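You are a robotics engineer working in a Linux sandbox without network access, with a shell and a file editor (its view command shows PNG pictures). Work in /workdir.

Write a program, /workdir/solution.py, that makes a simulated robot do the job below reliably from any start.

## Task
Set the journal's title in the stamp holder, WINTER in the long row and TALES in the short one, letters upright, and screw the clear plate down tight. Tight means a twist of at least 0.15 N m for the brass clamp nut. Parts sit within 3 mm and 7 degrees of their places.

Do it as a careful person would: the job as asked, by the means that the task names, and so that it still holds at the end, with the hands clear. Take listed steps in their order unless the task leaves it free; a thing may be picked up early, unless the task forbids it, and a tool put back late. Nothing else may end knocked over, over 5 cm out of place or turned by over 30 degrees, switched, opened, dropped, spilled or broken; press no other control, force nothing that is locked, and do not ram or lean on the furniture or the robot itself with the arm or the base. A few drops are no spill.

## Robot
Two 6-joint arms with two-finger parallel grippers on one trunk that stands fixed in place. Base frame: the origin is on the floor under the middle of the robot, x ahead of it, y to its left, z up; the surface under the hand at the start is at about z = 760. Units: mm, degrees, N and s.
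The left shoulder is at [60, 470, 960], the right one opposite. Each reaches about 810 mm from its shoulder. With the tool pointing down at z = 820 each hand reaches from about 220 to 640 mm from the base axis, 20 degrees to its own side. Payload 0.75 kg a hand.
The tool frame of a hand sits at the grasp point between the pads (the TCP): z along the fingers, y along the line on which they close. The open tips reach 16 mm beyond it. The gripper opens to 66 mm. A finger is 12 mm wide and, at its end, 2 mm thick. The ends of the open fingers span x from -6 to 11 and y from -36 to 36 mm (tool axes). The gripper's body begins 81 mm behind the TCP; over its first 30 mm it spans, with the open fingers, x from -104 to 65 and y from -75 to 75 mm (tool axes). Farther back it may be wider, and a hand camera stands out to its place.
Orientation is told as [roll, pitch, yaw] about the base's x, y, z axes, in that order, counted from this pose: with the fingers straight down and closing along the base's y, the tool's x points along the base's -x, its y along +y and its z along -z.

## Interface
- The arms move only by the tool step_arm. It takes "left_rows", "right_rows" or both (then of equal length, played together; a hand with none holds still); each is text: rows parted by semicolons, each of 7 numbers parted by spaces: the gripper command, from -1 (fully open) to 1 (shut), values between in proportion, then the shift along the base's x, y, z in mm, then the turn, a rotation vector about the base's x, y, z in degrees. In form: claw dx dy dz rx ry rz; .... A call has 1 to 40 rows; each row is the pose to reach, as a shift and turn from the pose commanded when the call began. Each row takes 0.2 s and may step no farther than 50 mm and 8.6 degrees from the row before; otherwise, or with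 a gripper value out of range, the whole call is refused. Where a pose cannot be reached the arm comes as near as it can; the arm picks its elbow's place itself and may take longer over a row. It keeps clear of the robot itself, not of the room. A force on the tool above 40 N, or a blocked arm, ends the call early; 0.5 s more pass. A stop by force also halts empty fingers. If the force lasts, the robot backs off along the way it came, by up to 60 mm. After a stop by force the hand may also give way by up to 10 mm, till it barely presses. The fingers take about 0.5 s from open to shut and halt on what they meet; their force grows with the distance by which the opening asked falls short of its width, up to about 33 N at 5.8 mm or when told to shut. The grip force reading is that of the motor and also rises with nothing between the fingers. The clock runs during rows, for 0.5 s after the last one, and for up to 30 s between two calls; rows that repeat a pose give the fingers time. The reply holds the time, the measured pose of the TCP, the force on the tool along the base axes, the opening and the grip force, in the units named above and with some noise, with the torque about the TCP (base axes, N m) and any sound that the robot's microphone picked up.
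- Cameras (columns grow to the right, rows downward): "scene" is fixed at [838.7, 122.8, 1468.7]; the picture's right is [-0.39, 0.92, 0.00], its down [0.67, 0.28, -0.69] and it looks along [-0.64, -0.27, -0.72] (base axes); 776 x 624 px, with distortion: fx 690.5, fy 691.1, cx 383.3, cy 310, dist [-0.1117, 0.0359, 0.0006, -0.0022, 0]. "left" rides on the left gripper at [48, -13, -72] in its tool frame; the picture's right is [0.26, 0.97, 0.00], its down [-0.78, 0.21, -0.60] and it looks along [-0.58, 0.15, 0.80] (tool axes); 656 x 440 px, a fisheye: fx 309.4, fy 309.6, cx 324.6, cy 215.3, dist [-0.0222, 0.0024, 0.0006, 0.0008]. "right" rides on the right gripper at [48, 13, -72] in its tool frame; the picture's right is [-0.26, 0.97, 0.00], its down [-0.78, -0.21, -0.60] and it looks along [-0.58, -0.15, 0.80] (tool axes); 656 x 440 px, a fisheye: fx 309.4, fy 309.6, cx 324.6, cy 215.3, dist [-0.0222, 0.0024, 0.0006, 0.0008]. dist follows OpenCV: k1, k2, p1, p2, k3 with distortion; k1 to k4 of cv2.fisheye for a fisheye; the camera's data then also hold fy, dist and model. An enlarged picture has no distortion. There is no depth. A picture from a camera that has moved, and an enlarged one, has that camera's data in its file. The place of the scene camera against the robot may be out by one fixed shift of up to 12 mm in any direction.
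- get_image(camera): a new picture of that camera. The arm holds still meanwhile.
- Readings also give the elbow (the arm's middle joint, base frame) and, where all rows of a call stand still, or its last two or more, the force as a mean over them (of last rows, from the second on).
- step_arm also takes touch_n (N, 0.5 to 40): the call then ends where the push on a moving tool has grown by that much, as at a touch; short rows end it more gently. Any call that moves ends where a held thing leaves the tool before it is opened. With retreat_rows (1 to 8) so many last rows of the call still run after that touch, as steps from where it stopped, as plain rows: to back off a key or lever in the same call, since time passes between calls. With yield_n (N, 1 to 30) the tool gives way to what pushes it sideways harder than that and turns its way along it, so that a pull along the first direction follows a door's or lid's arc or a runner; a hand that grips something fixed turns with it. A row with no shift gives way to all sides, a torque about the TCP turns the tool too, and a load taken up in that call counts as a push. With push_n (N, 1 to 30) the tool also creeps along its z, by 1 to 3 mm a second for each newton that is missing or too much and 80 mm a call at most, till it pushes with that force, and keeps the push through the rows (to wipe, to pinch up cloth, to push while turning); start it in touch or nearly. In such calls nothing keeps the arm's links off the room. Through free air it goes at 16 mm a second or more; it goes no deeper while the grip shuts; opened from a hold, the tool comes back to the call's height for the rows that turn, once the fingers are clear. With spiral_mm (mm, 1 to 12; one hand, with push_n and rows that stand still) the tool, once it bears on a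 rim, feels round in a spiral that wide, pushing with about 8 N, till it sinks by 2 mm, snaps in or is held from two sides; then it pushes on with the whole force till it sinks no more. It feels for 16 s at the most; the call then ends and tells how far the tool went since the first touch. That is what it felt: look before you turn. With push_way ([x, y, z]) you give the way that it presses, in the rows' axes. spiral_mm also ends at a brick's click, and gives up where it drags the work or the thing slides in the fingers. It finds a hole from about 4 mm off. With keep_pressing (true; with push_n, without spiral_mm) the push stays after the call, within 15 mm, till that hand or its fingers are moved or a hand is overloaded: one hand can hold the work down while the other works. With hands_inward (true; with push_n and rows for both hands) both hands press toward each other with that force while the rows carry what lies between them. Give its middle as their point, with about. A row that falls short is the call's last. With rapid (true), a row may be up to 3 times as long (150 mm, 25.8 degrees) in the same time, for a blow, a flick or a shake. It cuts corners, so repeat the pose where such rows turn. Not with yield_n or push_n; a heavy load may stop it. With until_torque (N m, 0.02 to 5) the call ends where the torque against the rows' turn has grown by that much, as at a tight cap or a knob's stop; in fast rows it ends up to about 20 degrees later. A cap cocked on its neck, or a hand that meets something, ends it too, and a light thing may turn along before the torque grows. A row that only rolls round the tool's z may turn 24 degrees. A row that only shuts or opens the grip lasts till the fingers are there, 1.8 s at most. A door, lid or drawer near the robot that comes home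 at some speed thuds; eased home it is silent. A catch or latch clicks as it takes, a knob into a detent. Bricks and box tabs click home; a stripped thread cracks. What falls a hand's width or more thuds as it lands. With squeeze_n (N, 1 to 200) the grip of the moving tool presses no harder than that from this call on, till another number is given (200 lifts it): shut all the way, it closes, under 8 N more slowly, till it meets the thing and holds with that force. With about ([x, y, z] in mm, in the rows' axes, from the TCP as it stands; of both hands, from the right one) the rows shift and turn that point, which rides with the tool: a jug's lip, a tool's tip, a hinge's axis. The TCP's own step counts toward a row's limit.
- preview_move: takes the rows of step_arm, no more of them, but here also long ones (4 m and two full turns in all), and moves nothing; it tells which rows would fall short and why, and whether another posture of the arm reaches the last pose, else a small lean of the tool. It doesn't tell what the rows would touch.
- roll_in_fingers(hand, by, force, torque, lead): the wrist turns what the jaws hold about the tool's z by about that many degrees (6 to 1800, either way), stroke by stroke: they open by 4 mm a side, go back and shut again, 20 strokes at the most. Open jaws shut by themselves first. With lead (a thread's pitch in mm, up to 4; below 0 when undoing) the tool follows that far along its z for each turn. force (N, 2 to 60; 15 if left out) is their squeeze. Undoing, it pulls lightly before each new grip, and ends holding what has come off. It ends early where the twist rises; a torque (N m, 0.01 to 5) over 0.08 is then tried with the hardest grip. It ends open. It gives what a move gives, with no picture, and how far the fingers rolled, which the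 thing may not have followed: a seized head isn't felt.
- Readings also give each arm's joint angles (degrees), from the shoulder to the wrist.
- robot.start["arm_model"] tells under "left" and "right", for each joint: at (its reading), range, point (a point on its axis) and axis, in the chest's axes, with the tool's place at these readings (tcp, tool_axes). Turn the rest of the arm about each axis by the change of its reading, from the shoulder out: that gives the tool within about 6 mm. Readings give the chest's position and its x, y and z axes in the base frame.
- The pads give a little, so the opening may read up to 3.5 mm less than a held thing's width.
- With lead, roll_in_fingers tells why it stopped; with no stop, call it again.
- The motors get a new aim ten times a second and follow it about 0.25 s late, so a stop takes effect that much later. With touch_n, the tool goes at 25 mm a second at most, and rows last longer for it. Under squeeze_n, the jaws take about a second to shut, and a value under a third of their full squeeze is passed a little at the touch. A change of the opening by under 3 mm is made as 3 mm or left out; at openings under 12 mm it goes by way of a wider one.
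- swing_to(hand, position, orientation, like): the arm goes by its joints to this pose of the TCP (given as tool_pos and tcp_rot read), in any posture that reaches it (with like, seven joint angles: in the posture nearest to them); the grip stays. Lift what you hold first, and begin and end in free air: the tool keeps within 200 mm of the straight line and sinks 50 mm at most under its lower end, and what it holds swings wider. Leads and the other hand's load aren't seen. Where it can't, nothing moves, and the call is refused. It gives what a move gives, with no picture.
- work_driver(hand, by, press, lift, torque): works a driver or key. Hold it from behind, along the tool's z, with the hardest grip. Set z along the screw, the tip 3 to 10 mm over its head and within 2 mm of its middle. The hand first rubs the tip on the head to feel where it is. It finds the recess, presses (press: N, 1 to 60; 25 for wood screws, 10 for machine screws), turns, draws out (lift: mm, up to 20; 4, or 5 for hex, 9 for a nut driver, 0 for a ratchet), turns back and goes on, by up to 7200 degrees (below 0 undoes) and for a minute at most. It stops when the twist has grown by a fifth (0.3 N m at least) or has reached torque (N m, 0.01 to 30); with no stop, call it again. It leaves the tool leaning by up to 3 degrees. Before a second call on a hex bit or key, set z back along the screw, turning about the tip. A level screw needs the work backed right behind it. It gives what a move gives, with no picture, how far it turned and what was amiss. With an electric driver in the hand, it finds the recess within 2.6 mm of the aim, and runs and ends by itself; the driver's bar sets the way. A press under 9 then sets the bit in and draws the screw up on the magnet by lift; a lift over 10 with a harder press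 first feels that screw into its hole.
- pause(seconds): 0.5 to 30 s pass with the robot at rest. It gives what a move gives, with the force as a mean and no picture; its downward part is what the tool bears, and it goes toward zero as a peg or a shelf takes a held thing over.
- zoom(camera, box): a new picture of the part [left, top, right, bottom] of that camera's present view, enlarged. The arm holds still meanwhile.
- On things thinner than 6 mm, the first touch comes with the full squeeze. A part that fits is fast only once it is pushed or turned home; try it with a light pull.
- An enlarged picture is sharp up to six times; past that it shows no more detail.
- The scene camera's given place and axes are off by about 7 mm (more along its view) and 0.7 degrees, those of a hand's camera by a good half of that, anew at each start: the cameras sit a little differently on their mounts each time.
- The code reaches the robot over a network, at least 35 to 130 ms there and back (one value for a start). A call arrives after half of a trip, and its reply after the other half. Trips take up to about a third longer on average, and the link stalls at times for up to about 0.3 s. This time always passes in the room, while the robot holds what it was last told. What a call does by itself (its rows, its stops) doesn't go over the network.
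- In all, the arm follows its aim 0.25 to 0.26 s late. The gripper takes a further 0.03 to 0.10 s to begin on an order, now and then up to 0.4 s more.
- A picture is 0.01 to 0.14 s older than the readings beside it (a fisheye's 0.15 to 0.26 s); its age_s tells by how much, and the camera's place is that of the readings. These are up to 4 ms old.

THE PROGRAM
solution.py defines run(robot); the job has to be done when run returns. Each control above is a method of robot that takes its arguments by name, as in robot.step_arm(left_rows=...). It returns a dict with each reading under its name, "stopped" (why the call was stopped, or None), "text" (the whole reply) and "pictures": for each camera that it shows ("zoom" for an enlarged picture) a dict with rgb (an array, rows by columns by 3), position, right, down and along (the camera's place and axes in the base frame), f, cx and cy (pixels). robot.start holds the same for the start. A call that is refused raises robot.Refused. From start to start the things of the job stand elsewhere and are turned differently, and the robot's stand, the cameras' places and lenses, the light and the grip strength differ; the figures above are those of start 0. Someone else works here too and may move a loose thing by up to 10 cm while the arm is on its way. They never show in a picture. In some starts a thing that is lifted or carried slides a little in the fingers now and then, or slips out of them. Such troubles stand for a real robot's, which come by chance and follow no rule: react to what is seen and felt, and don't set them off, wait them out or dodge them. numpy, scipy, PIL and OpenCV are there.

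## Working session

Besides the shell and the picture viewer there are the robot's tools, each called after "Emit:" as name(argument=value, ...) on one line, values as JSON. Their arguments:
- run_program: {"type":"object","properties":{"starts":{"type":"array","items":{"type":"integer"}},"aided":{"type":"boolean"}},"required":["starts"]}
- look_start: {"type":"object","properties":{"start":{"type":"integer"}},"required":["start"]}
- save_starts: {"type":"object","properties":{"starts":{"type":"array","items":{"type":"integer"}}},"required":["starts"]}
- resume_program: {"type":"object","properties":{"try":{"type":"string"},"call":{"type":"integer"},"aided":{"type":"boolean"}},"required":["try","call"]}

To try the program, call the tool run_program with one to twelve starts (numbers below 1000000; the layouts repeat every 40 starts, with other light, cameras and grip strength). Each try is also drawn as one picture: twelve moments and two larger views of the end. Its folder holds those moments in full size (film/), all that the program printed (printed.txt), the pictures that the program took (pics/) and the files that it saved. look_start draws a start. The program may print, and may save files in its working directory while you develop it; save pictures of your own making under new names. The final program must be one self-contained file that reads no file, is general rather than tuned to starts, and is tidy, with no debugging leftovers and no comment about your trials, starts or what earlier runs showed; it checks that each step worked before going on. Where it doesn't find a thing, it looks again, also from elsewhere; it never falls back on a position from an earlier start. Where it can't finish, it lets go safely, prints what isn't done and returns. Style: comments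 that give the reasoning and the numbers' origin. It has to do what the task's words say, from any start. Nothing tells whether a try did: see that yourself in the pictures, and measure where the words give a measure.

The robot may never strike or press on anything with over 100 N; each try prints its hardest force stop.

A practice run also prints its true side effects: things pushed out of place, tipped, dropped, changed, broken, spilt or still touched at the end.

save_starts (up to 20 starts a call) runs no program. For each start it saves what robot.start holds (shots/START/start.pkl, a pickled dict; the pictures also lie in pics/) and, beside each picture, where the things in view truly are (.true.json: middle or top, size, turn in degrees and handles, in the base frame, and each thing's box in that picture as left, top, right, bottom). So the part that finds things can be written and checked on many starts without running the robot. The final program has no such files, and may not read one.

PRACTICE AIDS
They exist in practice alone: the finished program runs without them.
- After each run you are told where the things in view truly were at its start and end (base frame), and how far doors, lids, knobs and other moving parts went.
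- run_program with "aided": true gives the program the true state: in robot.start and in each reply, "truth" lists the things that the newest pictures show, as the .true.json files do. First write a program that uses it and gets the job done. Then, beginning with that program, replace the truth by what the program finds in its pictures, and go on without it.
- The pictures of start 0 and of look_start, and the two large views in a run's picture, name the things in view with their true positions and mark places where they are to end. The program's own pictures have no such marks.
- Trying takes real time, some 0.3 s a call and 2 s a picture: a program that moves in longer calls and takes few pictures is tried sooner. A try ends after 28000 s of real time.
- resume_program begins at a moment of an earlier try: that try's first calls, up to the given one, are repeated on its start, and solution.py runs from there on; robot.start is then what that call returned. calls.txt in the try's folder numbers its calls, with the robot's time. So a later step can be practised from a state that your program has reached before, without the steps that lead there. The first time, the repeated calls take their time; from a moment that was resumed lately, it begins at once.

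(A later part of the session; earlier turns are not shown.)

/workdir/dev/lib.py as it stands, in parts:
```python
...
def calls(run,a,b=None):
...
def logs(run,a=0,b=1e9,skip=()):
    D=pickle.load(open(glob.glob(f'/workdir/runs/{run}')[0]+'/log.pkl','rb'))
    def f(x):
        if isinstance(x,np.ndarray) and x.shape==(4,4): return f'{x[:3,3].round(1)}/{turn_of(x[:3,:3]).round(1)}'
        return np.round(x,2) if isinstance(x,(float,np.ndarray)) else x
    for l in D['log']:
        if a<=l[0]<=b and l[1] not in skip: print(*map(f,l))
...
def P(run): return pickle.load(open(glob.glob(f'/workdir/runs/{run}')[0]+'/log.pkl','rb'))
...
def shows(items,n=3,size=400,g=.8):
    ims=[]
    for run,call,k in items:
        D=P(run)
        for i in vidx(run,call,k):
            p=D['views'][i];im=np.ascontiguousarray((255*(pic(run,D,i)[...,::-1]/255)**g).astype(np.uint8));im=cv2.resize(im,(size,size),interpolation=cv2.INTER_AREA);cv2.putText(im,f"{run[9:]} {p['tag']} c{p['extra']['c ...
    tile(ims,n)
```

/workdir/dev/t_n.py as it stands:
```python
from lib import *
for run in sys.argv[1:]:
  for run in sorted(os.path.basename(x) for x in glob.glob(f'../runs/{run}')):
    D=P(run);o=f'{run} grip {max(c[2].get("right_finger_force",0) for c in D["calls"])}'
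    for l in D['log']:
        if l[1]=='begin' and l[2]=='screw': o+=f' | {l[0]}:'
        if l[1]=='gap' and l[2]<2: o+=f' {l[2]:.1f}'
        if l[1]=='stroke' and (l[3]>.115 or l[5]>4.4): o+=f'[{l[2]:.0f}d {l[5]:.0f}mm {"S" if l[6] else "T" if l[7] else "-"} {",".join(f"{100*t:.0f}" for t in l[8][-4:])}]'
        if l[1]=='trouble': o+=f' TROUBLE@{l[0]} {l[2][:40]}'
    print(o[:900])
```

Emit:
run_program(starts=[161,162,164,166,168,171,172,173,174,178,180,185])

```text
start 161: the program ran to its end; ended at 1924 s after 1071 calls; force stops 0; side effects: none; picture: runs/034_start161/film.png
truly, at the start (base frame, mm): letter a stamp middle [416.0, 153.0, 787.0], turned -90.0 degrees; letter e stamp middle [416.0, 85.0, 787.0], turned -90.0 degrees; letter e stamp middle [416.0, 51.0, 787.0], turned -90.0 degrees; letter i stamp middle [472.0, 56.0, 781.0], turned -136.0 degrees; letter l stamp middle [448.0, 177.0, 781.0], turned -57.0 degrees; letter n stamp middle [370.0, 85.0, 787.0], turned -90.0 degrees; letter r stamp middle [324.0, 153.0, 787.0], turned -90.0 degrees; letter s stamp middle [324.0, 119.0, 787.0], turned -90.0 degrees; letter t stamp middle [324.0, 85.0, 787.0], turned -90.0 degrees; letter t stamp middle [324.0, 51.0, 787.0], turned -90.0 degrees; letter w stamp middle [307.0, -12.0, 781.0], turned -10.0 degrees; clear clamp plate middle [377.0, -360.0, 779.0], turned -93.0 degrees; brass clamp nut middle [318.0, -356.0, 775.0], turned 68.0 degrees; brass clamp nut middle [315.0, -407.0, 775.0], turned -159.0 degrees; stamp holder middle [440.0, -140.0, 793.0], turned -90.0 degrees; letter d stamp middle [416.0, 119.0, 787.0], turned -90.0 degrees
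truly, at the end (base frame, mm): letter a stamp middle [426.0, -125.0, 789.0], turned -92.0 degrees; letter e stamp middle [425.0, -159.0, 789.0], turned -92.0 degrees; letter e stamp middle [460.0, -169.0, 789.0], turned -92.0 degrees; letter i stamp middle [462.0, -118.0, 789.0], turned -92.0 degrees; letter l stamp middle [425.0, -142.0, 789.0], turned -92.0 degrees; letter n stamp middle [461.0, -135.0, 789.0], turned -92.0 degrees; letter r stamp middle [459.0, -186.0, 789.0], turned -92.0 degrees; letter s stamp middle [424.0, -176.0, 789.0], turned -92.0 degrees; letter t stamp middle [426.0, -108.0, 789.0], turned -92.0 degrees; letter t stamp middle [461.0, -152.0, 789.0], turned -92.0 degrees; letter w stamp middle [462.0, -101.0, 789.0], turned -92.0 degrees; clear clamp plate middle [442.0, -142.0, 813.0], turned -92.0 degrees; brass clamp nut middle [446.0, -67.0, 823.0], turned 34.0 degrees; brass clamp nut middle [440.0, -219.0, 823.0], turned 159.0 degrees; small parts board middle [349.0, -358.0, 768.0], turned -93.0 degrees; letter d stamp middle [417.0, 119.0, 787.0], turned -90.0 degrees
truly, parts that move: journal cover turns from 0 (shut) to 192 (open) degrees: -0 at the start, -0 to -0 on the way, -0 at the end; third journal page turns from 0 (shut) to 178 (open) degrees: -0 at the start, -0 to -0 on the way, -0 at the end; front leaf of the bethlehem card turns from 0 (shut) to 180 (open) degrees: -0 at the start, -0 to -0 on the way, -0 at the end
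The title is set and clamped.

start 162: the program ran to its end; ended at 1899 s after 1050 calls; force stops 0; side effects: none; picture: runs/034_start162/film.png
truly, at the start (base frame, mm): letter a stamp middle [412.0, 162.0, 787.0], turned -85.0 degrees; letter e stamp middle [417.0, 94.0, 787.0], turned -85.0 degrees; letter e stamp middle [420.0, 60.0, 787.0], turned -85.0 degrees; letter i stamp middle [366.0, 158.0, 787.0], turned -85.0 degrees; letter l stamp middle [475.0, 52.0, 781.0], turned -162.0 degrees; letter n stamp middle [372.0, 91.0, 787.0], turned -85.0 degrees; letter r stamp middle [320.0, 155.0, 787.0], turned -85.0 degrees; letter s stamp middle [323.0, 121.0, 787.0], turned -85.0 degrees; letter t stamp middle [326.0, 87.0, 787.0], turned -85.0 degrees; letter t stamp middle [328.0, 53.0, 787.0], turned -85.0 degrees; letter w stamp middle [318.0, -12.0, 781.0], turned 8.0 degrees; clear clamp plate middle [387.0, -356.0, 779.0], turned -88.0 degrees; brass clamp nut middle [460.0, -359.0, 767.0], turned -91.0 degrees; brass clamp nut middle [317.0, -443.0, 775.0], turned 80.0 degrees; letter d stamp middle [415.0, 128.0, 787.0], turned -85.0 degrees; letter o stamp middle [374.0, 57.0, 787.0], turned -85.0 degrees
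truly, at the end (base frame, mm): letter a stamp middle [423.0, -122.0, 789.0], turned -92.0 degrees; letter e stamp middle [422.0, -157.0, 789.0], turned -92.0 degrees; letter e stamp middle [458.0, -166.0, 789.0], turned -92.0 degrees; letter i stamp middle [459.0, -115.0, 789.0], turned -92.0 degrees; letter l stamp middle [423.0, -139.0, 789.0], turned -92.0 degrees; letter n stamp middle [459.0, -132.0, 789.0], turned -92.0 degrees; letter r stamp middle [457.0, -183.0, 789.0], turned -92.0 degrees; letter s stamp middle [421.0, -174.0, 789.0], turned -92.0 degrees; letter t stamp middle [424.0, -105.0, 789.0], turned -92.0 degrees; letter t stamp middle [458.0, -149.0, 789.0], turned -92.0 degrees; letter w stamp middle [460.0, -98.0, 789.0], turned -92.0 degrees; clear clamp plate middle [440.0, -140.0, 813.0], turned 88.0 degrees; brass clamp nut middle [444.0, -64.0, 822.0], turned 100.0 degrees; brass clamp nut middle [438.0, -216.0, 823.0], turned 38.0 degrees; small parts board middle [359.0, -357.0, 768.0], turned -88.0 degrees; letter d stamp middle [415.0, 128.0, 787.0], turned -85.0 degrees
truly, parts that move: journal cover turns from 0 (shut) to 192 (open) degrees: -0 at the start, -0 to -0 on the way, -0 at the end; third journal page turns from 0 (shut) to 178 (open) degrees: -0 at the start, -0 to -0 on the way, -0 at the end; front leaf of the bethlehem card turns from 0 (shut) to 180 (open) degrees: -0 at the start, -0 to -0 on the way, -0 at the end
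The title is set and clamped.

start 164: the program ran to its end; ended at 1703 s after 906 calls; force stops 0; side effects: none; picture: runs/034_start164/film.png
truly, at the start (base frame, mm): letter a stamp middle [416.0, 53.0, 787.0], turned -90.0 degrees; letter e stamp middle [500.0, -23.0, 781.0], turned 79.0 degrees; letter e stamp middle [416.0, -49.0, 787.0], turned -90.0 degrees; letter i stamp middle [446.0, 48.0, 781.0], turned -18.0 degrees; letter l stamp middle [370.0, 19.0, 787.0], turned -90.0 degrees; letter n stamp middle [370.0, -15.0, 787.0], turned -90.0 degrees; letter r stamp middle [324.0, 53.0, 787.0], turned -90.0 degrees; letter s stamp middle [324.0, 19.0, 787.0], turned -90.0 degrees; letter t stamp middle [324.0, -15.0, 787.0], turned -90.0 degrees; letter t stamp middle [324.0, -49.0, 787.0], turned -90.0 degrees; letter w stamp middle [324.0, -83.0, 787.0], turned -90.0 degrees; clear clamp plate middle [388.0, -475.0, 779.0], turned -90.0 degrees; brass clamp nut middle [476.0, -443.0, 767.0], turned 152.0 degrees; brass clamp nut middle [306.0, -471.0, 775.0], turned -111.0 degrees; letter d stamp middle [416.0, 19.0, 787.0], turned -90.0 degrees; stamp holder middle [440.0, -240.0, 793.0], turned -90.0 degrees
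truly, at the end (base frame, mm): letter a stamp middle [422.0, -223.0, 789.0], turned -91.0 degrees; letter e stamp middle [458.0, -266.0, 789.0], turned -90.0 degrees; letter e stamp middle [422.0, -257.0, 789.0], turned -91.0 degrees; letter i stamp middle [458.0, -215.0, 789.0], turned -90.0 degrees; letter l stamp middle [422.0, -240.0, 789.0], turned -91.0 degrees; letter n stamp middle [458.0, -232.0, 789.0], turned -91.0 degrees; letter r stamp middle [458.0, -283.0, 789.0], turned -90.0 degrees; letter s stamp middle [422.0, -275.0, 789.0], turned -91.0 degrees; letter t stamp middle [422.0, -206.0, 789.0], turned -91.0 degrees; letter t stamp middle [458.0, -249.0, 789.0], turned -91.0 degrees; letter w stamp middle [458.0, -198.0, 789.0], turned -90.0 degrees; clear clamp plate middle [439.0, -240.0, 813.0], turned 89.0 degrees; brass clamp nut middle [441.0, -164.0, 822.0], turned -25.0 degrees; brass clamp nut middle [439.0, -316.0, 823.0], turned -163.0 degrees; small parts board middle [360.0, -475.0, 768.0], turned -90.0 degrees; stamp holder middle [440.0, -240.0, 793.0], turned -91.0 degrees
truly, parts that move: journal cover turns from 0 (shut) to 192 (open) degrees: -0 at the start, -0 to -0 on the way, -0 at the end; front leaf of the bethlehem card turns from 0 (shut) to 180 (open) degrees: -0 at the start, -0 to -0 on the way, -0 at the end
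The title is set and clamped.

start 166: the program ran to its end; ended at 1981 s after 1106 calls; force stops 0; side effects: none; picture: runs/034_start166/film.png
truly, at the start (base frame, mm): letter a stamp middle [416.0, 153.0, 787.0], turned -90.0 degrees; letter e stamp middle [416.0, 85.0, 787.0], turned -90.0 degrees; letter e stamp middle [416.0, 51.0, 787.0], turned -90.0 degrees; letter i stamp middle [460.0, 72.0, 781.0], turned -97.0 degrees; letter l stamp middle [370.0, 119.0, 787.0], turned -90.0 degrees; letter n stamp middle [370.0, 85.0, 787.0], turned -90.0 degrees; letter r stamp middle [324.0, 153.0, 787.0], turned -90.0 degrees; letter s stamp middle [324.0, 119.0, 787.0], turned -90.0 degrees; letter t stamp middle [324.0, 85.0, 787.0], turned -90.0 degrees; letter t stamp middle [493.0, 54.0, 781.0], turned 75.0 degrees; letter w stamp middle [294.0, 175.0, 781.0], turned -98.0 degrees; clear clamp plate middle [388.0, -381.0, 779.0], turned -95.0 degrees; brass clamp nut middle [325.0, -340.0, 775.0], turned -95.0 degrees; brass clamp nut middle [319.0, -410.0, 775.0], turned -95.0 degrees; letter o stamp middle [370.0, 51.0, 787.0], turned -90.0 degrees; letter d stamp middle [416.0, 119.0, 787.0], turned -90.0 degrees
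truly, at the end (base frame, mm): letter a stamp middle [423.0, -121.0, 789.0], turned -92.0 degrees; letter e stamp middle [422.0, -155.0, 789.0], turned -92.0 degrees; letter e stamp middle [458.0, -165.0, 789.0], turned -92.0 degrees; letter i stamp middle [459.0, -114.0, 789.0], turned -92.0 degrees; letter l stamp middle [422.0, -138.0, 789.0], turned -92.0 degrees; letter n stamp middle [459.0, -131.0, 789.0], turned -92.0 degrees; letter r stamp middle [457.0, -182.0, 789.0], turned -92.0 degrees; letter s stamp middle [421.0, -172.0, 789.0], turned -92.0 degrees; letter t stamp middle [458.0, -148.0, 789.0], turned -92.0 degrees; letter t stamp middle [423.0, -104.0, 789.0], turned -92.0 degrees; letter w stamp middle [460.0, -97.0, 789.0], turned -92.0 degrees; clear clamp plate middle [440.0, -138.0, 813.0], turned 88.0 degrees; brass clamp nut middle [438.0, -215.0, 823.0], turned -133.0 degrees; brass clamp nut middle [443.0, -63.0, 822.0], turned 102.0 degrees; small parts board middle [360.0, -378.0, 768.0], turned -95.0 degrees; pink journaling card middle [512.0, 495.0, 760.0], turned -93.0 degrees
truly, parts that move: journal cover turns from 0 (shut) to 192 (open) degrees: -0 at the start, -0 to -0 on the way, -0 at the end; third journal page turns from 0 (shut) to 178 (open) degrees: -0 at the start, -0 to -0 on the way, -0 at the end; front leaf of the bethlehem card turns from 0 (shut) to 180 (open) degrees: -0 at the start, -0 to -0 on the way, -0 at the end
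The title is set and clamped.

start 168: the program ran to its end; ended at 1711 s after 925 calls; force stops 0; side effects: none; picture: runs/034_start168/film.png
truly, at the start (base frame, mm): letter a stamp middle [407.0, 64.0, 787.0], turned -89.0 degrees; letter e stamp middle [481.0, -19.0, 781.0], turned 157.0 degrees; letter e stamp middle [447.0, -24.0, 781.0], turned 67.0 degrees; letter i stamp middle [361.0, 63.0, 787.0], turned -89.0 degrees; letter l stamp middle [362.0, 29.0, 787.0], turned -89.0 degrees; letter n stamp middle [362.0, -5.0, 787.0], turned -89.0 degrees; letter r stamp middle [315.0, 63.0, 787.0], turned -89.0 degrees; letter s stamp middle [316.0, 29.0, 787.0], turned -89.0 degrees; letter t stamp middle [316.0, -5.0, 787.0], turned -89.0 degrees; letter t stamp middle [316.0, -39.0, 787.0], turned -89.0 degrees; letter w stamp middle [317.0, -73.0, 787.0], turned -89.0 degrees; clear clamp plate middle [383.0, -476.0, 779.0], turned -93.0 degrees; brass clamp nut middle [319.0, -438.0, 775.0], turned -93.0 degrees; brass clamp nut middle [316.0, -508.0, 775.0], turned -93.0 degrees; letter d stamp middle [408.0, 30.0, 787.0], turned -89.0 degrees; letter o stamp middle [362.0, -39.0, 787.0], turned -89.0 degrees
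truly, at the end (base frame, mm): letter a stamp middle [423.0, -223.0, 789.0], turned -89.0 degrees; letter e stamp middle [422.0, -258.0, 789.0], turned -90.0 degrees; letter e stamp middle [459.0, -266.0, 789.0], turned -90.0 degrees; letter i stamp middle [458.0, -214.0, 789.0], turned -90.0 degrees; letter l stamp middle [422.0, -240.0, 789.0], turned -90.0 degrees; letter n stamp middle [458.0, -232.0, 789.0], turned -90.0 degrees; letter r stamp middle [458.0, -283.0, 789.0], turned -91.0 degrees; letter s stamp middle [422.0, -274.0, 789.0], turned -90.0 degrees; letter t stamp middle [422.0, -206.0, 789.0], turned -90.0 degrees; letter t stamp middle [458.0, -249.0, 789.0], turned -90.0 degrees; letter w stamp middle [458.0, -198.0, 789.0], turned -90.0 degrees; clear clamp plate middle [440.0, -240.0, 813.0], turned 90.0 degrees; brass clamp nut middle [440.0, -316.0, 823.0], turned -146.0 degrees; brass clamp nut middle [441.0, -164.0, 822.0], turned 122.0 degrees; small parts board middle [355.0, -474.0, 768.0], turned -93.0 degrees; stamp holder middle [441.0, -240.0, 793.0], turned -90.0 degrees
truly, parts that move: journal cover turns from 0 (shut) to 192 (open) degrees: -0 at the start, -0 to -0 on the way, -0 at the end; third journal page turns from 0 (shut) to 178 (open) degrees: -0 at the start, -0 to -0 on the way, -0 at the end; front leaf of the bethlehem card turns from 0 (shut) to 180 (open) degrees: -0 at the start, -0 to -0 on the way, -0 at the end
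The title is set and clamped.

start 171: the program ran to its end; ended at 2050 s after 1112 calls; force stops 0; side effects: none; picture: runs/034_start171/film.png
truly, at the start (base frame, mm): letter a stamp middle [416.0, 153.0, 787.0], turned -90.0 degrees; letter e stamp middle [449.0, 102.0, 781.0], turned -132.0 degrees; letter e stamp middle [476.0, 58.0, 781.0], turned 51.0 degrees; letter i stamp middle [370.0, 153.0, 787.0], turned -90.0 degrees; letter l stamp middle [370.0, 119.0, 787.0], turned -90.0 degrees; letter n stamp middle [370.0, 85.0, 787.0], turned -90.0 degrees; letter r stamp middle [324.0, 153.0, 787.0], turned -90.0 degrees; letter s stamp middle [324.0, 119.0, 787.0], turned -90.0 degrees; letter t stamp middle [324.0, 85.0, 787.0], turned -90.0 degrees; letter t stamp middle [324.0, 51.0, 787.0], turned -90.0 degrees; letter w stamp middle [324.0, 17.0, 787.0], turned -90.0 degrees; clear clamp plate middle [363.0, -375.0, 779.0], turned -69.0 degrees; brass clamp nut middle [466.0, -342.0, 767.0], turned 75.0 degrees; brass clamp nut middle [474.0, -422.0, 767.0], turned -31.0 degrees; letter o stamp middle [370.0, 51.0, 787.0], turned -90.0 degrees; letter d stamp middle [416.0, 119.0, 787.0], turned -90.0 degrees
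truly, at the end (base frame, mm): letter a stamp middle [422.0, -122.0, 789.0], turned -91.0 degrees; letter e stamp middle [457.0, -166.0, 789.0], turned -91.0 degrees; letter e stamp middle [421.0, -157.0, 789.0], turned -91.0 degrees; letter i stamp middle [458.0, -114.0, 789.0], turned -91.0 degrees; letter l stamp middle [422.0, -140.0, 789.0], turned -91.0 degrees; letter n stamp middle [458.0, -131.0, 789.0], turned -91.0 degrees; letter r stamp middle [457.0, -183.0, 789.0], turned -91.0 degrees; letter s stamp middle [421.0, -174.0, 789.0], turned -91.0 degrees; letter t stamp middle [422.0, -105.0, 789.0], turned -91.0 degrees; letter t stamp middle [457.0, -148.0, 789.0], turned -91.0 degrees; letter w stamp middle [458.0, -97.0, 789.0], turned -91.0 degrees; clear clamp plate middle [441.0, -139.0, 813.0], turned 89.0 degrees; brass clamp nut middle [441.0, -64.0, 823.0], turned 130.0 degrees; brass clamp nut middle [438.0, -216.0, 822.0], turned 85.0 degrees; small parts board middle [337.0, -385.0, 768.0], turned -69.0 degrees; letter d stamp middle [416.0, 119.0, 787.0], turned -90.0 degrees
truly, parts that move: journal cover turns from 0 (shut) to 192 (open) degrees: -0 at the start, -0 to -0 on the way, -0 at the end; third journal page turns from 0 (shut) to 178 (open) degrees: -0 at the start, -0 to -0 on the way, -0 at the end; front leaf of the bethlehem card turns from 0 (shut) to 180 (open) degrees: -0 at the start, -0 to -0 on the way, -0 at the end
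The title is set and clamped.

start 172: the program ran to its end; ended at 2054 s after 1130 calls; force stops 0; side effects: none; picture: runs/034_start172/film.png
truly, at the start (base frame, mm): letter a stamp middle [416.0, 153.0, 787.0], turned -90.0 degrees; letter e stamp middle [491.0, 55.0, 781.0], turned -78.0 degrees; letter e stamp middle [416.0, 51.0, 787.0], turned -90.0 degrees; letter i stamp middle [370.0, 153.0, 787.0], turned -90.0 degrees; letter l stamp middle [370.0, 119.0, 787.0], turned -90.0 degrees; letter n stamp middle [370.0, 85.0, 787.0], turned -90.0 degrees; letter r stamp middle [324.0, 153.0, 787.0], turned -90.0 degrees; letter s stamp middle [324.0, 119.0, 787.0], turned -90.0 degrees; letter t stamp middle [445.0, 82.0, 781.0], turned -9.0 degrees; letter t stamp middle [324.0, 51.0, 787.0], turned -90.0 degrees; letter w stamp middle [353.0, -11.0, 781.0], turned 7.0 degrees; clear clamp plate middle [388.0, -375.0, 779.0], turned -90.0 degrees; brass clamp nut middle [444.0, -427.0, 767.0], turned 61.0 degrees; brass clamp nut middle [322.0, -410.0, 775.0], turned -90.0 degrees; letter o stamp middle [370.0, 51.0, 787.0], turned -90.0 degrees; letter d stamp middle [416.0, 119.0, 787.0], turned -90.0 degrees
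truly, at the end (base frame, mm): letter a stamp middle [417.0, -122.0, 789.0], turned -87.0 degrees; letter e stamp middle [419.0, -156.0, 789.0], turned -87.0 degrees; letter e stamp middle [455.0, -163.0, 789.0], turned -87.0 degrees; letter i stamp middle [452.0, -112.0, 789.0], turned -87.0 degrees; letter l stamp middle [418.0, -138.0, 789.0], turned -88.0 degrees; letter n stamp middle [453.0, -129.0, 789.0], turned -87.0 degrees; letter r stamp middle [456.0, -180.0, 789.0], turned -87.0 degrees; letter s stamp middle [420.0, -173.0, 789.0], turned -87.0 degrees; letter t stamp middle [416.0, -105.0, 789.0], turned -88.0 degrees; letter t stamp middle [454.0, -146.0, 789.0], turned -87.0 degrees; letter w stamp middle [452.0, -94.0, 789.0], turned -88.0 degrees; clear clamp plate middle [435.0, -137.0, 813.0], turned 93.0 degrees; brass clamp nut middle [432.0, -62.0, 822.0], turned -98.0 degrees; brass clamp nut middle [439.0, -214.0, 823.0], turned -91.0 degrees; small parts board middle [360.0, -375.0, 768.0], turned -90.0 degrees; pink journaling card middle [512.0, 495.0, 760.0], turned -93.0 degrees
truly, parts that move: journal cover turns from 0 (shut) to 192 (open) degrees: -0 at the start, -0 to -0 on the way, -0 at the end; third journal page turns from 0 (shut) to 178 (open) degrees: -0 at the start, -0 to -0 on the way, -0 at the end; front leaf of the bethlehem card turns from 0 (shut) to 180 (open) degrees: -0 at the start, -0 to -0 on the way, -0 at the end
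The title is set and clamped.

start 173: the program ran to its end; ended at 1938 s after 1043 calls; force stops 0; side effects: none; picture: runs/034_start173/film.png
truly, at the start (base frame, mm): letter a stamp middle [449.0, -13.0, 781.0], turned -48.0 degrees; letter e stamp middle [416.0, -15.0, 787.0], turned -90.0 degrees; letter e stamp middle [416.0, -49.0, 787.0], turned -90.0 degrees; letter i stamp middle [370.0, 53.0, 787.0], turned -90.0 degrees; letter l stamp middle [370.0, 19.0, 787.0], turned -90.0 degrees; letter n stamp middle [499.0, 55.0, 781.0], turned -143.0 degrees; letter r stamp middle [324.0, 53.0, 787.0], turned -90.0 degrees; letter s stamp middle [324.0, 19.0, 787.0], turned -90.0 degrees; letter t stamp middle [324.0, -15.0, 787.0], turned -90.0 degrees; letter t stamp middle [324.0, -49.0, 787.0], turned -90.0 degrees; letter w stamp middle [317.0, -124.0, 767.0], turned -123.0 degrees; clear clamp plate middle [388.0, -475.0, 779.0], turned -90.0 degrees; brass clamp nut middle [475.0, -444.0, 767.0], turned -29.0 degrees; brass clamp nut middle [325.0, -439.0, 775.0], turned -72.0 degrees; letter d stamp middle [416.0, 19.0, 787.0], turned -90.0 degrees; letter o stamp middle [370.0, -49.0, 787.0], turned -90.0 degrees
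truly, at the end (base frame, mm): letter a stamp middle [424.0, -224.0, 789.0], turned -90.0 degrees; letter e stamp middle [424.0, -259.0, 789.0], turned -90.0 degrees; letter e stamp middle [460.0, -267.0, 789.0], turned -90.0 degrees; letter i stamp middle [459.0, -216.0, 789.0], turned -90.0 degrees; letter l stamp middle [423.0, -242.0, 789.0], turned -90.0 degrees; letter n stamp middle [460.0, -233.0, 789.0], turned -90.0 degrees; letter r stamp middle [460.0, -285.0, 789.0], turned -90.0 degrees; letter s stamp middle [423.0, -276.0, 789.0], turned -90.0 degrees; letter t stamp middle [424.0, -207.0, 789.0], turned -90.0 degrees; letter t stamp middle [459.0, -250.0, 789.0], turned -90.0 degrees; letter w stamp middle [459.0, -199.0, 789.0], turned -90.0 degrees; clear clamp plate middle [442.0, -241.0, 813.0], turned 90.0 degrees; brass clamp nut middle [442.0, -166.0, 823.0], turned -12.0 degrees; brass clamp nut middle [441.0, -318.0, 823.0], turned -153.0 degrees; small parts board middle [360.0, -475.0, 768.0], turned -90.0 degrees; stamp holder middle [441.0, -242.0, 793.0], turned -90.0 degrees
truly, parts that move: journal cover turns from 0 (shut) to 192 (open) degrees: -0 at the start, -0 to -0 on the way, -0 at the end; front leaf of the bethlehem card turns from 0 (shut) to 180 (open) degrees: -0 at the start, -0 to -0 on the way, -0 at the end
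The title is set and clamped.

start 174: the program ran to its end; ended at 1667 s after 925 calls; force stops 0; side effects: none; picture: runs/034_start174/film.png
truly, at the start (base frame, mm): letter a stamp middle [491.0, -29.0, 781.0], turned 173.0 degrees; letter e stamp middle [414.0, -9.0, 787.0], turned -90.0 degrees; letter e stamp middle [414.0, -43.0, 787.0], turned -90.0 degrees; letter i stamp middle [367.0, 24.0, 787.0], turned -95.0 degrees; letter l stamp middle [451.0, -21.0, 781.0], turned -134.0 degrees; letter n stamp middle [368.0, -9.0, 787.0], turned -90.0 degrees; letter r stamp middle [321.0, 59.0, 787.0], turned -90.0 degrees; letter s stamp middle [321.0, 25.0, 787.0], turned -90.0 degrees; letter t stamp middle [322.0, -9.0, 787.0], turned -90.0 degrees; letter t stamp middle [322.0, -43.0, 787.0], turned -90.0 degrees; letter w stamp middle [322.0, -77.0, 787.0], turned -90.0 degrees; clear clamp plate middle [393.0, -474.0, 779.0], turned -89.0 degrees; brass clamp nut middle [326.0, -440.0, 775.0], turned -89.0 degrees; brass clamp nut middle [321.0, -531.0, 775.0], turned 61.0 degrees; letter d stamp middle [413.0, 25.0, 787.0], turned -90.0 degrees; letter o stamp middle [368.0, -43.0, 787.0], turned -90.0 degrees
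truly, at the end (base frame, mm): letter a stamp middle [421.0, -223.0, 789.0], turned -90.0 degrees; letter e stamp middle [422.0, -257.0, 789.0], turned -90.0 degrees; letter e stamp middle [458.0, -266.0, 789.0], turned -90.0 degrees; letter i stamp middle [458.0, -215.0, 789.0], turned 90.0 degrees; letter l stamp middle [422.0, -241.0, 789.0], turned -90.0 degrees; letter n stamp middle [457.0, -232.0, 789.0], turned 90.0 degrees; letter r stamp middle [458.0, -283.0, 789.0], turned -90.0 degrees; letter s stamp middle [422.0, -275.0, 789.0], turned -89.0 degrees; letter t stamp middle [421.0, -206.0, 789.0], turned -90.0 degrees; letter t stamp middle [458.0, -249.0, 789.0], turned -90.0 degrees; letter w stamp middle [457.0, -198.0, 789.0], turned -90.0 degrees; clear clamp plate middle [439.0, -240.0, 813.0], turned 90.0 degrees; brass clamp nut middle [440.0, -316.0, 823.0], turned -101.0 degrees; brass clamp nut middle [439.0, -164.0, 822.0], turned -110.0 degrees; small parts board middle [365.0, -475.0, 768.0], turned -89.0 degrees; stamp holder middle [440.0, -240.0, 793.0], turned -90.0 degrees
truly, parts that move: journal cover turns from 0 (shut) to 192 (open) degrees: -0 at the start, -0 to -0 on the way, -0 at the end; third journal page turns from 0 (shut) to 178 (open) degrees: -0 at the start, -0 to -0 on the way, -0 at the end; front leaf of the bethlehem card turns from 0 (shut) to 180 (open) degrees: -0 at the start, -0 to -0 on the way, -0 at the end
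The title is set and clamped.

start 178: the program ran to its end; ended at 2055 s after 1124 calls; force stops 0; side effects: none; picture: runs/034_start178/film.png
truly, at the start (base frame, mm): letter a stamp middle [476.0, -15.0, 781.0], turned -108.0 degrees; letter e stamp middle [416.0, -15.0, 787.0], turned -90.0 degrees; letter e stamp middle [416.0, -49.0, 787.0], turned -90.0 degrees; letter i stamp middle [449.0, 67.0, 781.0], turned -31.0 degrees; letter l stamp middle [444.0, -43.0, 781.0], turned -177.0 degrees; letter n stamp middle [370.0, 53.0, 787.0], turned 93.0 degrees; letter r stamp middle [324.0, 53.0, 787.0], turned -90.0 degrees; letter s stamp middle [324.0, 19.0, 787.0], turned -90.0 degrees; letter t stamp middle [324.0, -15.0, 787.0], turned -90.0 degrees; letter t stamp middle [324.0, -49.0, 787.0], turned -90.0 degrees; letter w stamp middle [324.0, -83.0, 787.0], turned -90.0 degrees; clear clamp plate middle [386.0, -470.0, 779.0], turned -94.0 degrees; brass clamp nut middle [314.0, -441.0, 775.0], turned 117.0 degrees; brass clamp nut middle [318.0, -501.0, 775.0], turned -94.0 degrees; letter o stamp middle [370.0, -49.0, 787.0], turned -90.0 degrees; letter d stamp middle [416.0, 19.0, 787.0], turned -90.0 degrees
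truly, at the end (base frame, mm): letter a stamp middle [422.0, -224.0, 789.0], turned -91.0 degrees; letter e stamp middle [458.0, -267.0, 789.0], turned -91.0 degrees; letter e stamp middle [421.0, -259.0, 789.0], turned -91.0 degrees; letter i stamp middle [458.0, -216.0, 789.0], turned -91.0 degrees; letter l stamp middle [422.0, -241.0, 789.0], turned -90.0 degrees; letter n stamp middle [458.0, -233.0, 789.0], turned -91.0 degrees; letter r stamp middle [457.0, -284.0, 789.0], turned -91.0 degrees; letter s stamp middle [421.0, -275.0, 789.0], turned -91.0 degrees; letter t stamp middle [422.0, -207.0, 789.0], turned -91.0 degrees; letter t stamp middle [458.0, -250.0, 789.0], turned -90.0 degrees; letter w stamp middle [458.0, -199.0, 789.0], turned -91.0 degrees; clear clamp plate middle [439.0, -241.0, 813.0], turned 89.0 degrees; brass clamp nut middle [439.0, -317.0, 824.0], turned 59.0 degrees; brass clamp nut middle [441.0, -165.0, 822.0], turned 73.0 degrees; small parts board middle [358.0, -468.0, 768.0], turned -94.0 degrees; stamp holder middle [440.0, -241.0, 793.0], turned -90.0 degrees
truly, parts that move: journal cover turns from 0 (shut) to 192 (open) degrees: -0 at the start, -0 to -0 on the way, -0 at the end; front leaf of the bethlehem card turns from 0 (shut) to 180 (open) degrees: -0 at the start, -0 to -0 on the way, -0 at the end
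Trouble: a stamp does not go into its pocket.
The title is set and clamped.

start 180: the program ran to its end; ended at 1891 s after 1001 calls; force stops 0; side effects: none; picture: runs/034_start180/film.png
truly, at the start (base frame, mm): letter a stamp middle [466.0, 103.0, 787.0], turned -90.0 degrees; letter e stamp middle [466.0, 35.0, 787.0], turned -90.0 degrees; letter e stamp middle [466.0, 1.0, 787.0], turned -90.0 degrees; letter i stamp middle [420.0, 103.0, 787.0], turned -90.0 degrees; letter l stamp middle [420.0, 69.0, 787.0], turned -90.0 degrees; letter n stamp middle [420.0, 35.0, 787.0], turned -90.0 degrees; letter r stamp middle [499.0, 38.0, 781.0], turned 7.0 degrees; letter s stamp middle [374.0, 104.0, 787.0], turned 3.0 degrees; letter t stamp middle [374.0, 35.0, 787.0], turned -90.0 degrees; letter t stamp middle [374.0, 1.0, 787.0], turned -90.0 degrees; letter w stamp middle [374.0, -33.0, 787.0], turned -90.0 degrees; clear clamp plate middle [420.0, -430.0, 779.0], turned -84.0 degrees; brass clamp nut middle [520.0, -463.0, 767.0], turned 89.0 degrees; brass clamp nut middle [358.0, -472.0, 775.0], turned -84.0 degrees; letter o stamp middle [420.0, 1.0, 787.0], turned -90.0 degrees; letter d stamp middle [466.0, 69.0, 787.0], turned -90.0 degrees
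truly, at the end (base frame, mm): letter a stamp middle [474.0, -172.0, 789.0], turned -93.0 degrees; letter e stamp middle [472.0, -206.0, 789.0], turned -93.0 degrees; letter i stamp middle [511.0, -165.0, 789.0], turned -93.0 degrees; letter l stamp middle [473.0, -189.0, 789.0], turned -93.0 degrees; letter n stamp middle [509.0, -182.0, 789.0], turned -93.0 degrees; letter r stamp middle [507.0, -234.0, 789.0], turned -93.0 degrees; letter s stamp middle [471.0, -223.0, 789.0], turned -92.0 degrees; letter t stamp middle [475.0, -155.0, 789.0], turned -93.0 degrees; letter t stamp middle [509.0, -199.0, 789.0], turned -93.0 degrees; letter w stamp middle [511.0, -148.0, 789.0], turned -93.0 degrees; clear clamp plate middle [491.0, -190.0, 813.0], turned 87.0 degrees; brass clamp nut middle [495.0, -114.0, 822.0], turned -71.0 degrees; small parts board middle [392.0, -433.0, 768.0], turned -84.0 degrees; stamp holder middle [491.0, -190.0, 793.0], turned -93.0 degrees; pink journaling card middle [562.0, 445.0, 760.0], turned -93.0 degrees; letter d stamp middle [466.0, 69.0, 787.0], turned -90.0 degrees
truly, parts that move: journal cover turns from 0 (shut) to 192 (open) degrees: -0 at the start, -0 to -0 on the way, -0 at the end; right table drawer slides from 0 (shut) to 300 (open) mm: 0 at the start, 0 to 0 on the way, 0 at the end
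The title is set and clamped.

start 185: the program ran to its end; ended at 1814 s after 966 calls; force stops 0; side effects: none; picture: runs/034_start185/film.png
truly, at the start (base frame, mm): letter a stamp middle [416.0, 103.0, 787.0], turned -90.0 degrees; letter e stamp middle [416.0, 35.0, 787.0], turned -90.0 degrees; letter e stamp middle [500.0, 31.0, 781.0], turned 83.0 degrees; letter i stamp middle [466.0, 29.0, 767.0], turned 125.0 degrees; letter l stamp middle [370.0, 69.0, 787.0], turned -90.0 degrees; letter n stamp middle [370.0, 35.0, 787.0], turned -90.0 degrees; letter r stamp middle [324.0, 103.0, 787.0], turned -90.0 degrees; letter s stamp middle [324.0, 69.0, 787.0], turned -90.0 degrees; letter t stamp middle [324.0, 35.0, 787.0], turned -90.0 degrees; letter t stamp middle [324.0, 1.0, 787.0], turned -90.0 degrees; letter w stamp middle [324.0, -33.0, 787.0], turned -90.0 degrees; clear clamp plate middle [388.0, -425.0, 779.0], turned -90.0 degrees; brass clamp nut middle [309.0, -456.0, 775.0], turned 24.0 degrees; brass clamp nut middle [468.0, -382.0, 767.0], turned -90.0 degrees; letter d stamp middle [416.0, 69.0, 787.0], turned -90.0 degrees; letter o stamp middle [370.0, 1.0, 787.0], turned -90.0 degrees
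truly, at the end (base frame, mm): letter a stamp middle [424.0, -172.0, 789.0], turned -91.0 degrees; letter e stamp middle [460.0, -215.0, 789.0], turned -90.0 degrees; letter e stamp middle [424.0, -207.0, 789.0], turned -91.0 degrees; letter i stamp middle [460.0, -164.0, 789.0], turned -91.0 degrees; letter l stamp middle [424.0, -189.0, 789.0], turned -91.0 degrees; letter n stamp middle [460.0, -181.0, 789.0], turned -91.0 degrees; letter r stamp middle [460.0, -232.0, 789.0], turned -91.0 degrees; letter s stamp middle [424.0, -224.0, 789.0], turned -91.0 degrees; letter t stamp middle [425.0, -155.0, 789.0], turned -91.0 degrees; letter t stamp middle [460.0, -198.0, 789.0], turned -91.0 degrees; letter w stamp middle [461.0, -147.0, 789.0], turned -91.0 degrees; clear clamp plate middle [441.0, -190.0, 813.0], turned 89.0 degrees; brass clamp nut middle [442.0, -265.0, 823.0], turned -30.0 degrees; brass clamp nut middle [443.0, -113.0, 822.0], turned 105.0 degrees; small parts board middle [360.0, -425.0, 768.0], turned -90.0 degrees; stamp holder middle [443.0, -189.0, 793.0], turned -91.0 degrees
truly, parts that move: journal cover turns from 0 (shut) to 192 (open) degrees: -0 at the start, -0 to -0 on the way, -0 at the end; front leaf of the bethlehem card turns from 0 (shut) to 180 (open) degrees: -0 at the start, -0 to -0 on the way, -0 at the end
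The title is set and clamped.
```

```bash
cd /workdir/dev
python3 t_n.py '034*' | cut -c10-330; cat > t.py <<'E'
from lib import *
D=P('034_start178');n=[l[0] for l in D['log'] if l[1]=='trouble'][0]
logs('034_start178',n-110,n+5)
shows([('034_start178',n,3)],3,400)
a=cv2.imread('p.png');b=cv2.imread('../runs/034_start180/film.png');print(b.shape)
b=b[int(b.shape[0]*.55):];b=cv2.resize(b,(1200,int(1200*b.shape[0]/b.shape[1])),interpolation=cv2.INTER_AREA);cv2.imwrite('p.png',np.vstack([a,b]))
E
python3 t.py
```

```text
161 grip 34.1 | 666:[320d 1mm - 4,4,2,13] 1.8 1.6 0.6 | 821: 1.4 0.6 -0.1[70d 0mm T 6,27,27,29] | 1014: 0.7[40d 1mm T 23,23,26,28] | 1039: -0.2[45d 2mm S 15,25,32,23]
162 grip 33.8 | 639: 1.9 0.8 | 788: 1.3 0.1[180d 2mm T 21,21,29,28] | 981: 1.1[195d 2mm T 23,25,28,31] | 1023: 0.3[15d 2mm S 37,25,28]
164 grip 33.8 | 526: 1.1 | 660: 1.1 0.2[160d 2mm T 19,24,31,34] | 832: 0.9[215d 1mm T 24,21,29,26] | 881: -0.1[20d 0mm S 3,16,34,32]
166 grip 32.9 | 704: 1.8 0.9 | 849: 1.5 0.7 -0.1[145d 1mm T 19,19,27,29] | 1030: 0.7[185d 2mm T 24,26,24,27] | 1080: -0.7[10d 3mm S 26,16]
168 grip 29.0 | 534: 1.1 | 680: 1.6 0.9[155d 2mm T 13,26,25,26] | 854: 1.0[195d 2mm T 22,24,28,30] | 900: 0.5[20d 0mm S 9,28,33,23]
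171 grip 33.9 | 690: 1.9 0.6 | 839: 1.7 0.6[265d 2mm T 3,10,33,34] | 1024: 0.7 0.1[80d 2mm T 24,25,23,33] | 1078: 0.5[15d 2mm T 19,40,30]
172 grip 21.9 | 694: 1.7 1.1 | 845: 1.6 0.7[140d 3mm - 4,7,8,15] 0.2[60d 2mm T 13,20,19,24] | 1053: 0.8[255d 1mm T 20,16,24,23] | 1104: 0.4[30d 1mm S 1,15,29,21]
173 grip 21.2 | 681: 1.6 1.1 | 840: 1.3[285d 2mm T 7,11,24,30] | 992: 1.3[50d 2mm T 8,24,26,26] | 1014: 0.7[45d 1mm S 15,23,17,13]
174 grip 33.8 | 504: 1.7 1.2 | 651: 1.6 0.8[200d 2mm T 10,29,25,34] | 856: 1.2[215d 1mm T 25,22,27,26] | 899: 0.3[25d 1mm T 8,19,33,37]
178 grip 34.0 TROUBLE@192 a stamp does not go into its pocket | 719: 1.2 | 847: 2.0 0.6 -0.7[205d 0mm T 14,30,25,24] | 1051: 1.6[195d 1mm T 13,19,30,27] | 1098: -1.0[25d 3mm T 3,19,28,37]
180 grip 28.8 | 625: 1.7 1.2 | 764: 1.3 0.4[175d 1mm S 13,11,17,28] | 947: 1.1[55d 1mm T 24,21,29,27] | 973: -0.4[30d 1mm S -1,12,28,28]
185 grip 28.9 | 564: 0.6 | 712: 1.8 0.4[175d 2mm T 21,24,28,28] | 891: 1.1[190d 1mm T 18,27,25,25] | 936: 0.4[40d 1mm S 10,30,28,24]
82 holder 0.11 0.0 0 [ 1.  -0.5  0.8]/[ 0.   0.  -1.8]
82 begin draw_holder 90.8 206.8
82 move W right [319.1 -80.6 808. ]/[  0.    0.  -89.7] [3.4 0.  3.2]/[  0. 180.   0.] [ 453.3 -194.2  810.8]/[  0.    0.  -89.7]
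97 held [ 3.5 -0.1  2.5]/[   0.2 -179.8   -0.1]
97 holder 0.1 0.0 0 [-0.7  0.2  0. ]/[ 0.   0.  -0.1]
112 stir 1.5 -0.3
116 moved W [ 453.3 -193.9  810.6]/[  0.    0.  -89.6] [ 453.3 -194.2  810.8]/[  0.    0.  -89.7]
116 move N right [365.1  54.6 808. ]/[ 0.   0.  93.1] [-0.9  0.   3.5]/[  0. 165.   0.] [ 453.7 -227.7  810.8]/[  0.    0.  -89.8]
135 held [ 0.9  0.8 -2.5]/[   0.1 -161.7   -0.5]
135 holder 0.13 0.0 0 [-0.2  0.1  0. ]/[0. 0. 0.]
151 held [ 1.1  1.  -2.8]/[   0.1 -162.4   -1.5]
151 holder 0.13 0.0 0 [-0.1 -0.2  0. ]/[ 0.   0.  -0.1]
166 held [ 1.1  1.  -2.8]/[   0.2 -162.6   -1.9]
166 holder 0.13 0.0 0 [ 0.2 -0.1  0. ]/[0. 0. 0.]
181 held [ 1.1  1.  -2.7]/[   0.3 -162.7   -2.1]
181 holder 0.13 0.0 0 [0. 0. 0.]/[0.  0.  0.1]
192 trouble a stamp does not go into its pocket
192 begin withdraw 90.8 374.7
(1000, 1280, 3)
```

View /workdir/dev/p.png

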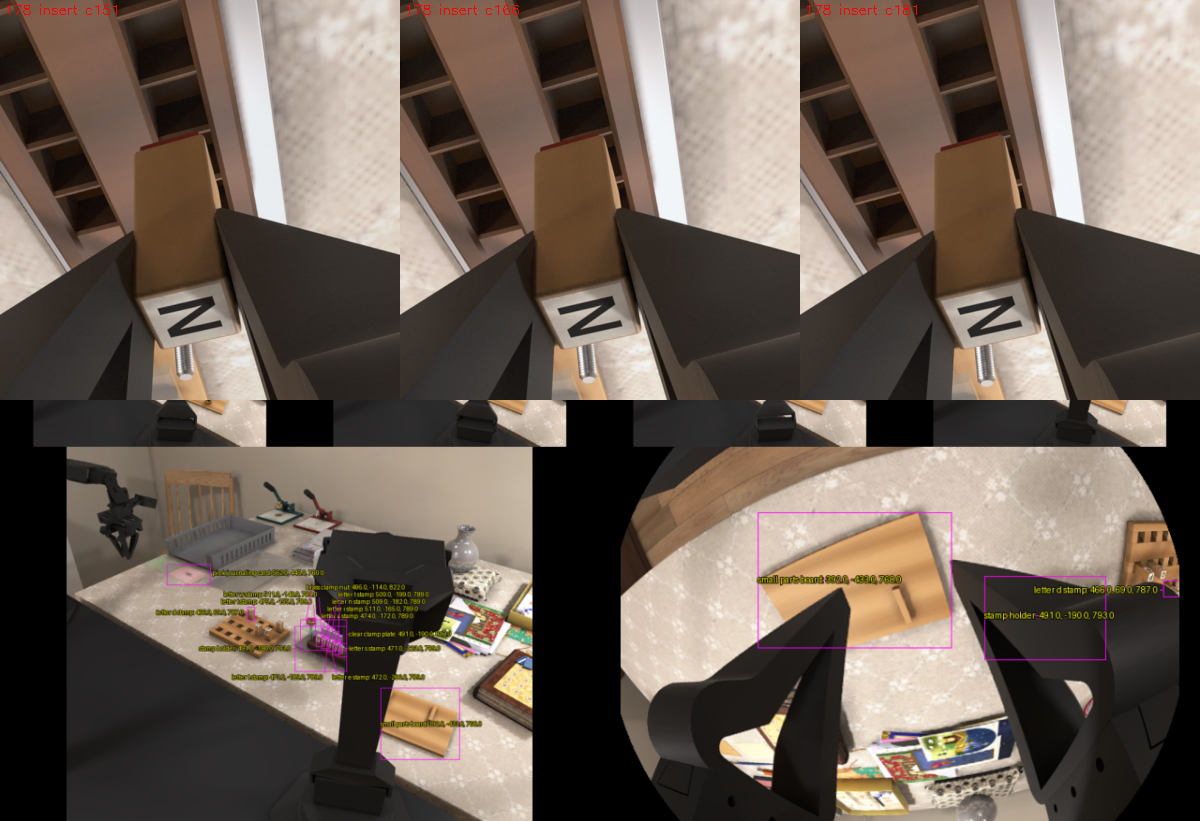

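```bash
cd /workdir/dev; cat > t.py <<'E'
from lib import *
calls('034_start178',126,149)
logs('034_start178',192,330,skip=('holder','begin','moved'))
E
python3 t.py | cut -c1-150
```

```text
126 step 278.9 glide/lower/reach_down l [290.9 366.2 959.5] d[-9.1  4.3 -0.5] rot5.5 w66.0 F[0.1, 0.0, 0.6] r [363.3  53.9 813.9] d[-1.4 -0.6 -0.1] ro
127 step 280.1 glide/lower/reach_down r [364.2  54.5 812.6] d[-0.5  0.   1.5] rot0.3 w22.8 F[1.3, 1.5, -0.7] 
128 step 281.2 glide/lower/reach_down r [363.8  53.9 808.7] d[-1.  -0.6 -0.5] rot0.3 w22.8 F[-4.9, -4.7, -1.2] 
129 step 282.6 grip/shut/grip_on r [364.2  54.1 809.3] d[-0.5 -0.4  0.1] rot0.3 w12.9 F[-4.7, -7.3, 0.6] 
130 step 284.8 glide/take/move_stamp r [365.2  55.3 832.8] d[0.4 0.8 1.7] rot0.4 w12.9 F[3.3, 4.8, 0.1] 
131 step 293.3 glide/travel/insert r [ 453.5 -227.5  878.8] d[-0.2 -1.   8.3] rot0.2 w12.8 F[1.8, 0.5, 3.5] 
132 step 294.5 glide/travel/insert r [ 454.4 -227.1  870.2] d[ 0.7 -0.7 -0.4] rot0.1 w12.8 F[0.6, 0.9, -1.4] 
133 swin 295.3 swing/renew_command/travel 
135 zoom  insert/move_stamp/move_stamp 
136 step 298.4 glide/settle/insert r [ 451.3 -229.5  858.7] d[-1.7 -0.4  0.9] rot0.3 w12.8 F[-3.5, -3.3, -0.1] 
137 step 300.3 glide/settle/insert r [ 454.  -229.   857.5] d[ 1.   0.2 -0.2] rot0.2 w12.8 F[3.4, 2.3, -1.1] 
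138 step 301.7 glide/lower/insert r [ 453.8 -229.1  851.4] d[0.7 0.1 0.7] rot0.2 w12.8 F[0.1, 0.2, 0.1] 
139 step 303.1 glide/lower/insert r [ 454.  -229.2  844.1] d[ 0.9 -0.1  0.4] rot0.2 w12.8 F[4.2, 2.2, -0.4] 
140 step 304.4 glide/lower/insert r [ 452.4 -229.9  839.6] d[-0.6 -0.7  1.2] rot0.1 w12.8 F[-2.4, -2.0, -0.5] 
141 step 306.2 glide/settle/insert r [ 452.9 -229.4  833.3] d[-0.1 -0.2  0.6] rot0.1 w12.8 F[0.1, 0.9, -1.3] 
142 step 307.4 glide/lower/insert r [ 453.2 -228.8  828.9] d[0.2 0.3 0.2] rot0.1 w12.8 F[-1.2, -0.8, -0.9] 
143 step 308.5 glide/lower/insert r [ 454.5 -228.1  827.2] d[1.4 1.  2.5] rot0.4 w12.8 F[-2.1, -2.0, 0.3] 
144 step 309.7 glide/lower/insert r [ 454.9 -227.7  826.7] d[1.8 1.5 6. ] rot0.6 w12.8 F[1.8, 2.6, 6.9] 
145 step 310.9 glide/lower/insert r [ 454.8 -227.6  826.6] d[1.7 1.6 7.9] rot0.7 w12.8 F[0.8, 1.5, 9.8] 
146 step 311.6 lower/insert/move_stamp r [ 454.5 -227.6  826.7] d[1.4 1.6 0.6] rot0.7 w12.8 F[3.1, 2.2, -0.1] 
147 step 313.8 glide/insert/move_stamp r [ 453.1 -228.9  845.9] d[ 0.   0.2 -0.2] rot0.3 w12.8 F[-1.6, -1.2, -2.6] 
148 step 316.2 glide/travel/insert r [ 453.7 -228.5  867.4] d[0.7 0.7 0.7] rot0.1 w12.8 F[1.2, 1.1, -0.4] 
149 swin 317.0 swing/renew_command/travel r [ 454.1 -228.5  866.9] d[1.1 0.7 0.2] rot0.1 w12.8 F[6.7, 4.8, -0.5] 
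192 trouble a stamp does not go into its pocket
290 move N right [257.8   0.1 801.8]/[  0.    0.  150.3] [-0.9  0.   3.5]/[  0. 165.   0.] [ 453.6 -228.1  811. ]/[  0.    0.  -89.6]
307 held [ 0.1 -0.   2.9]/[  -0.8 -164.2   -0.6]
322 move T right [318.8 -46.4 808. ]/[  0.    0.  -89.8] [-3.4  0.   3.2]/[180.  -0.   0.] [ 453.4 -244.5  811. ]/[  0.    0.  -89.8]
```

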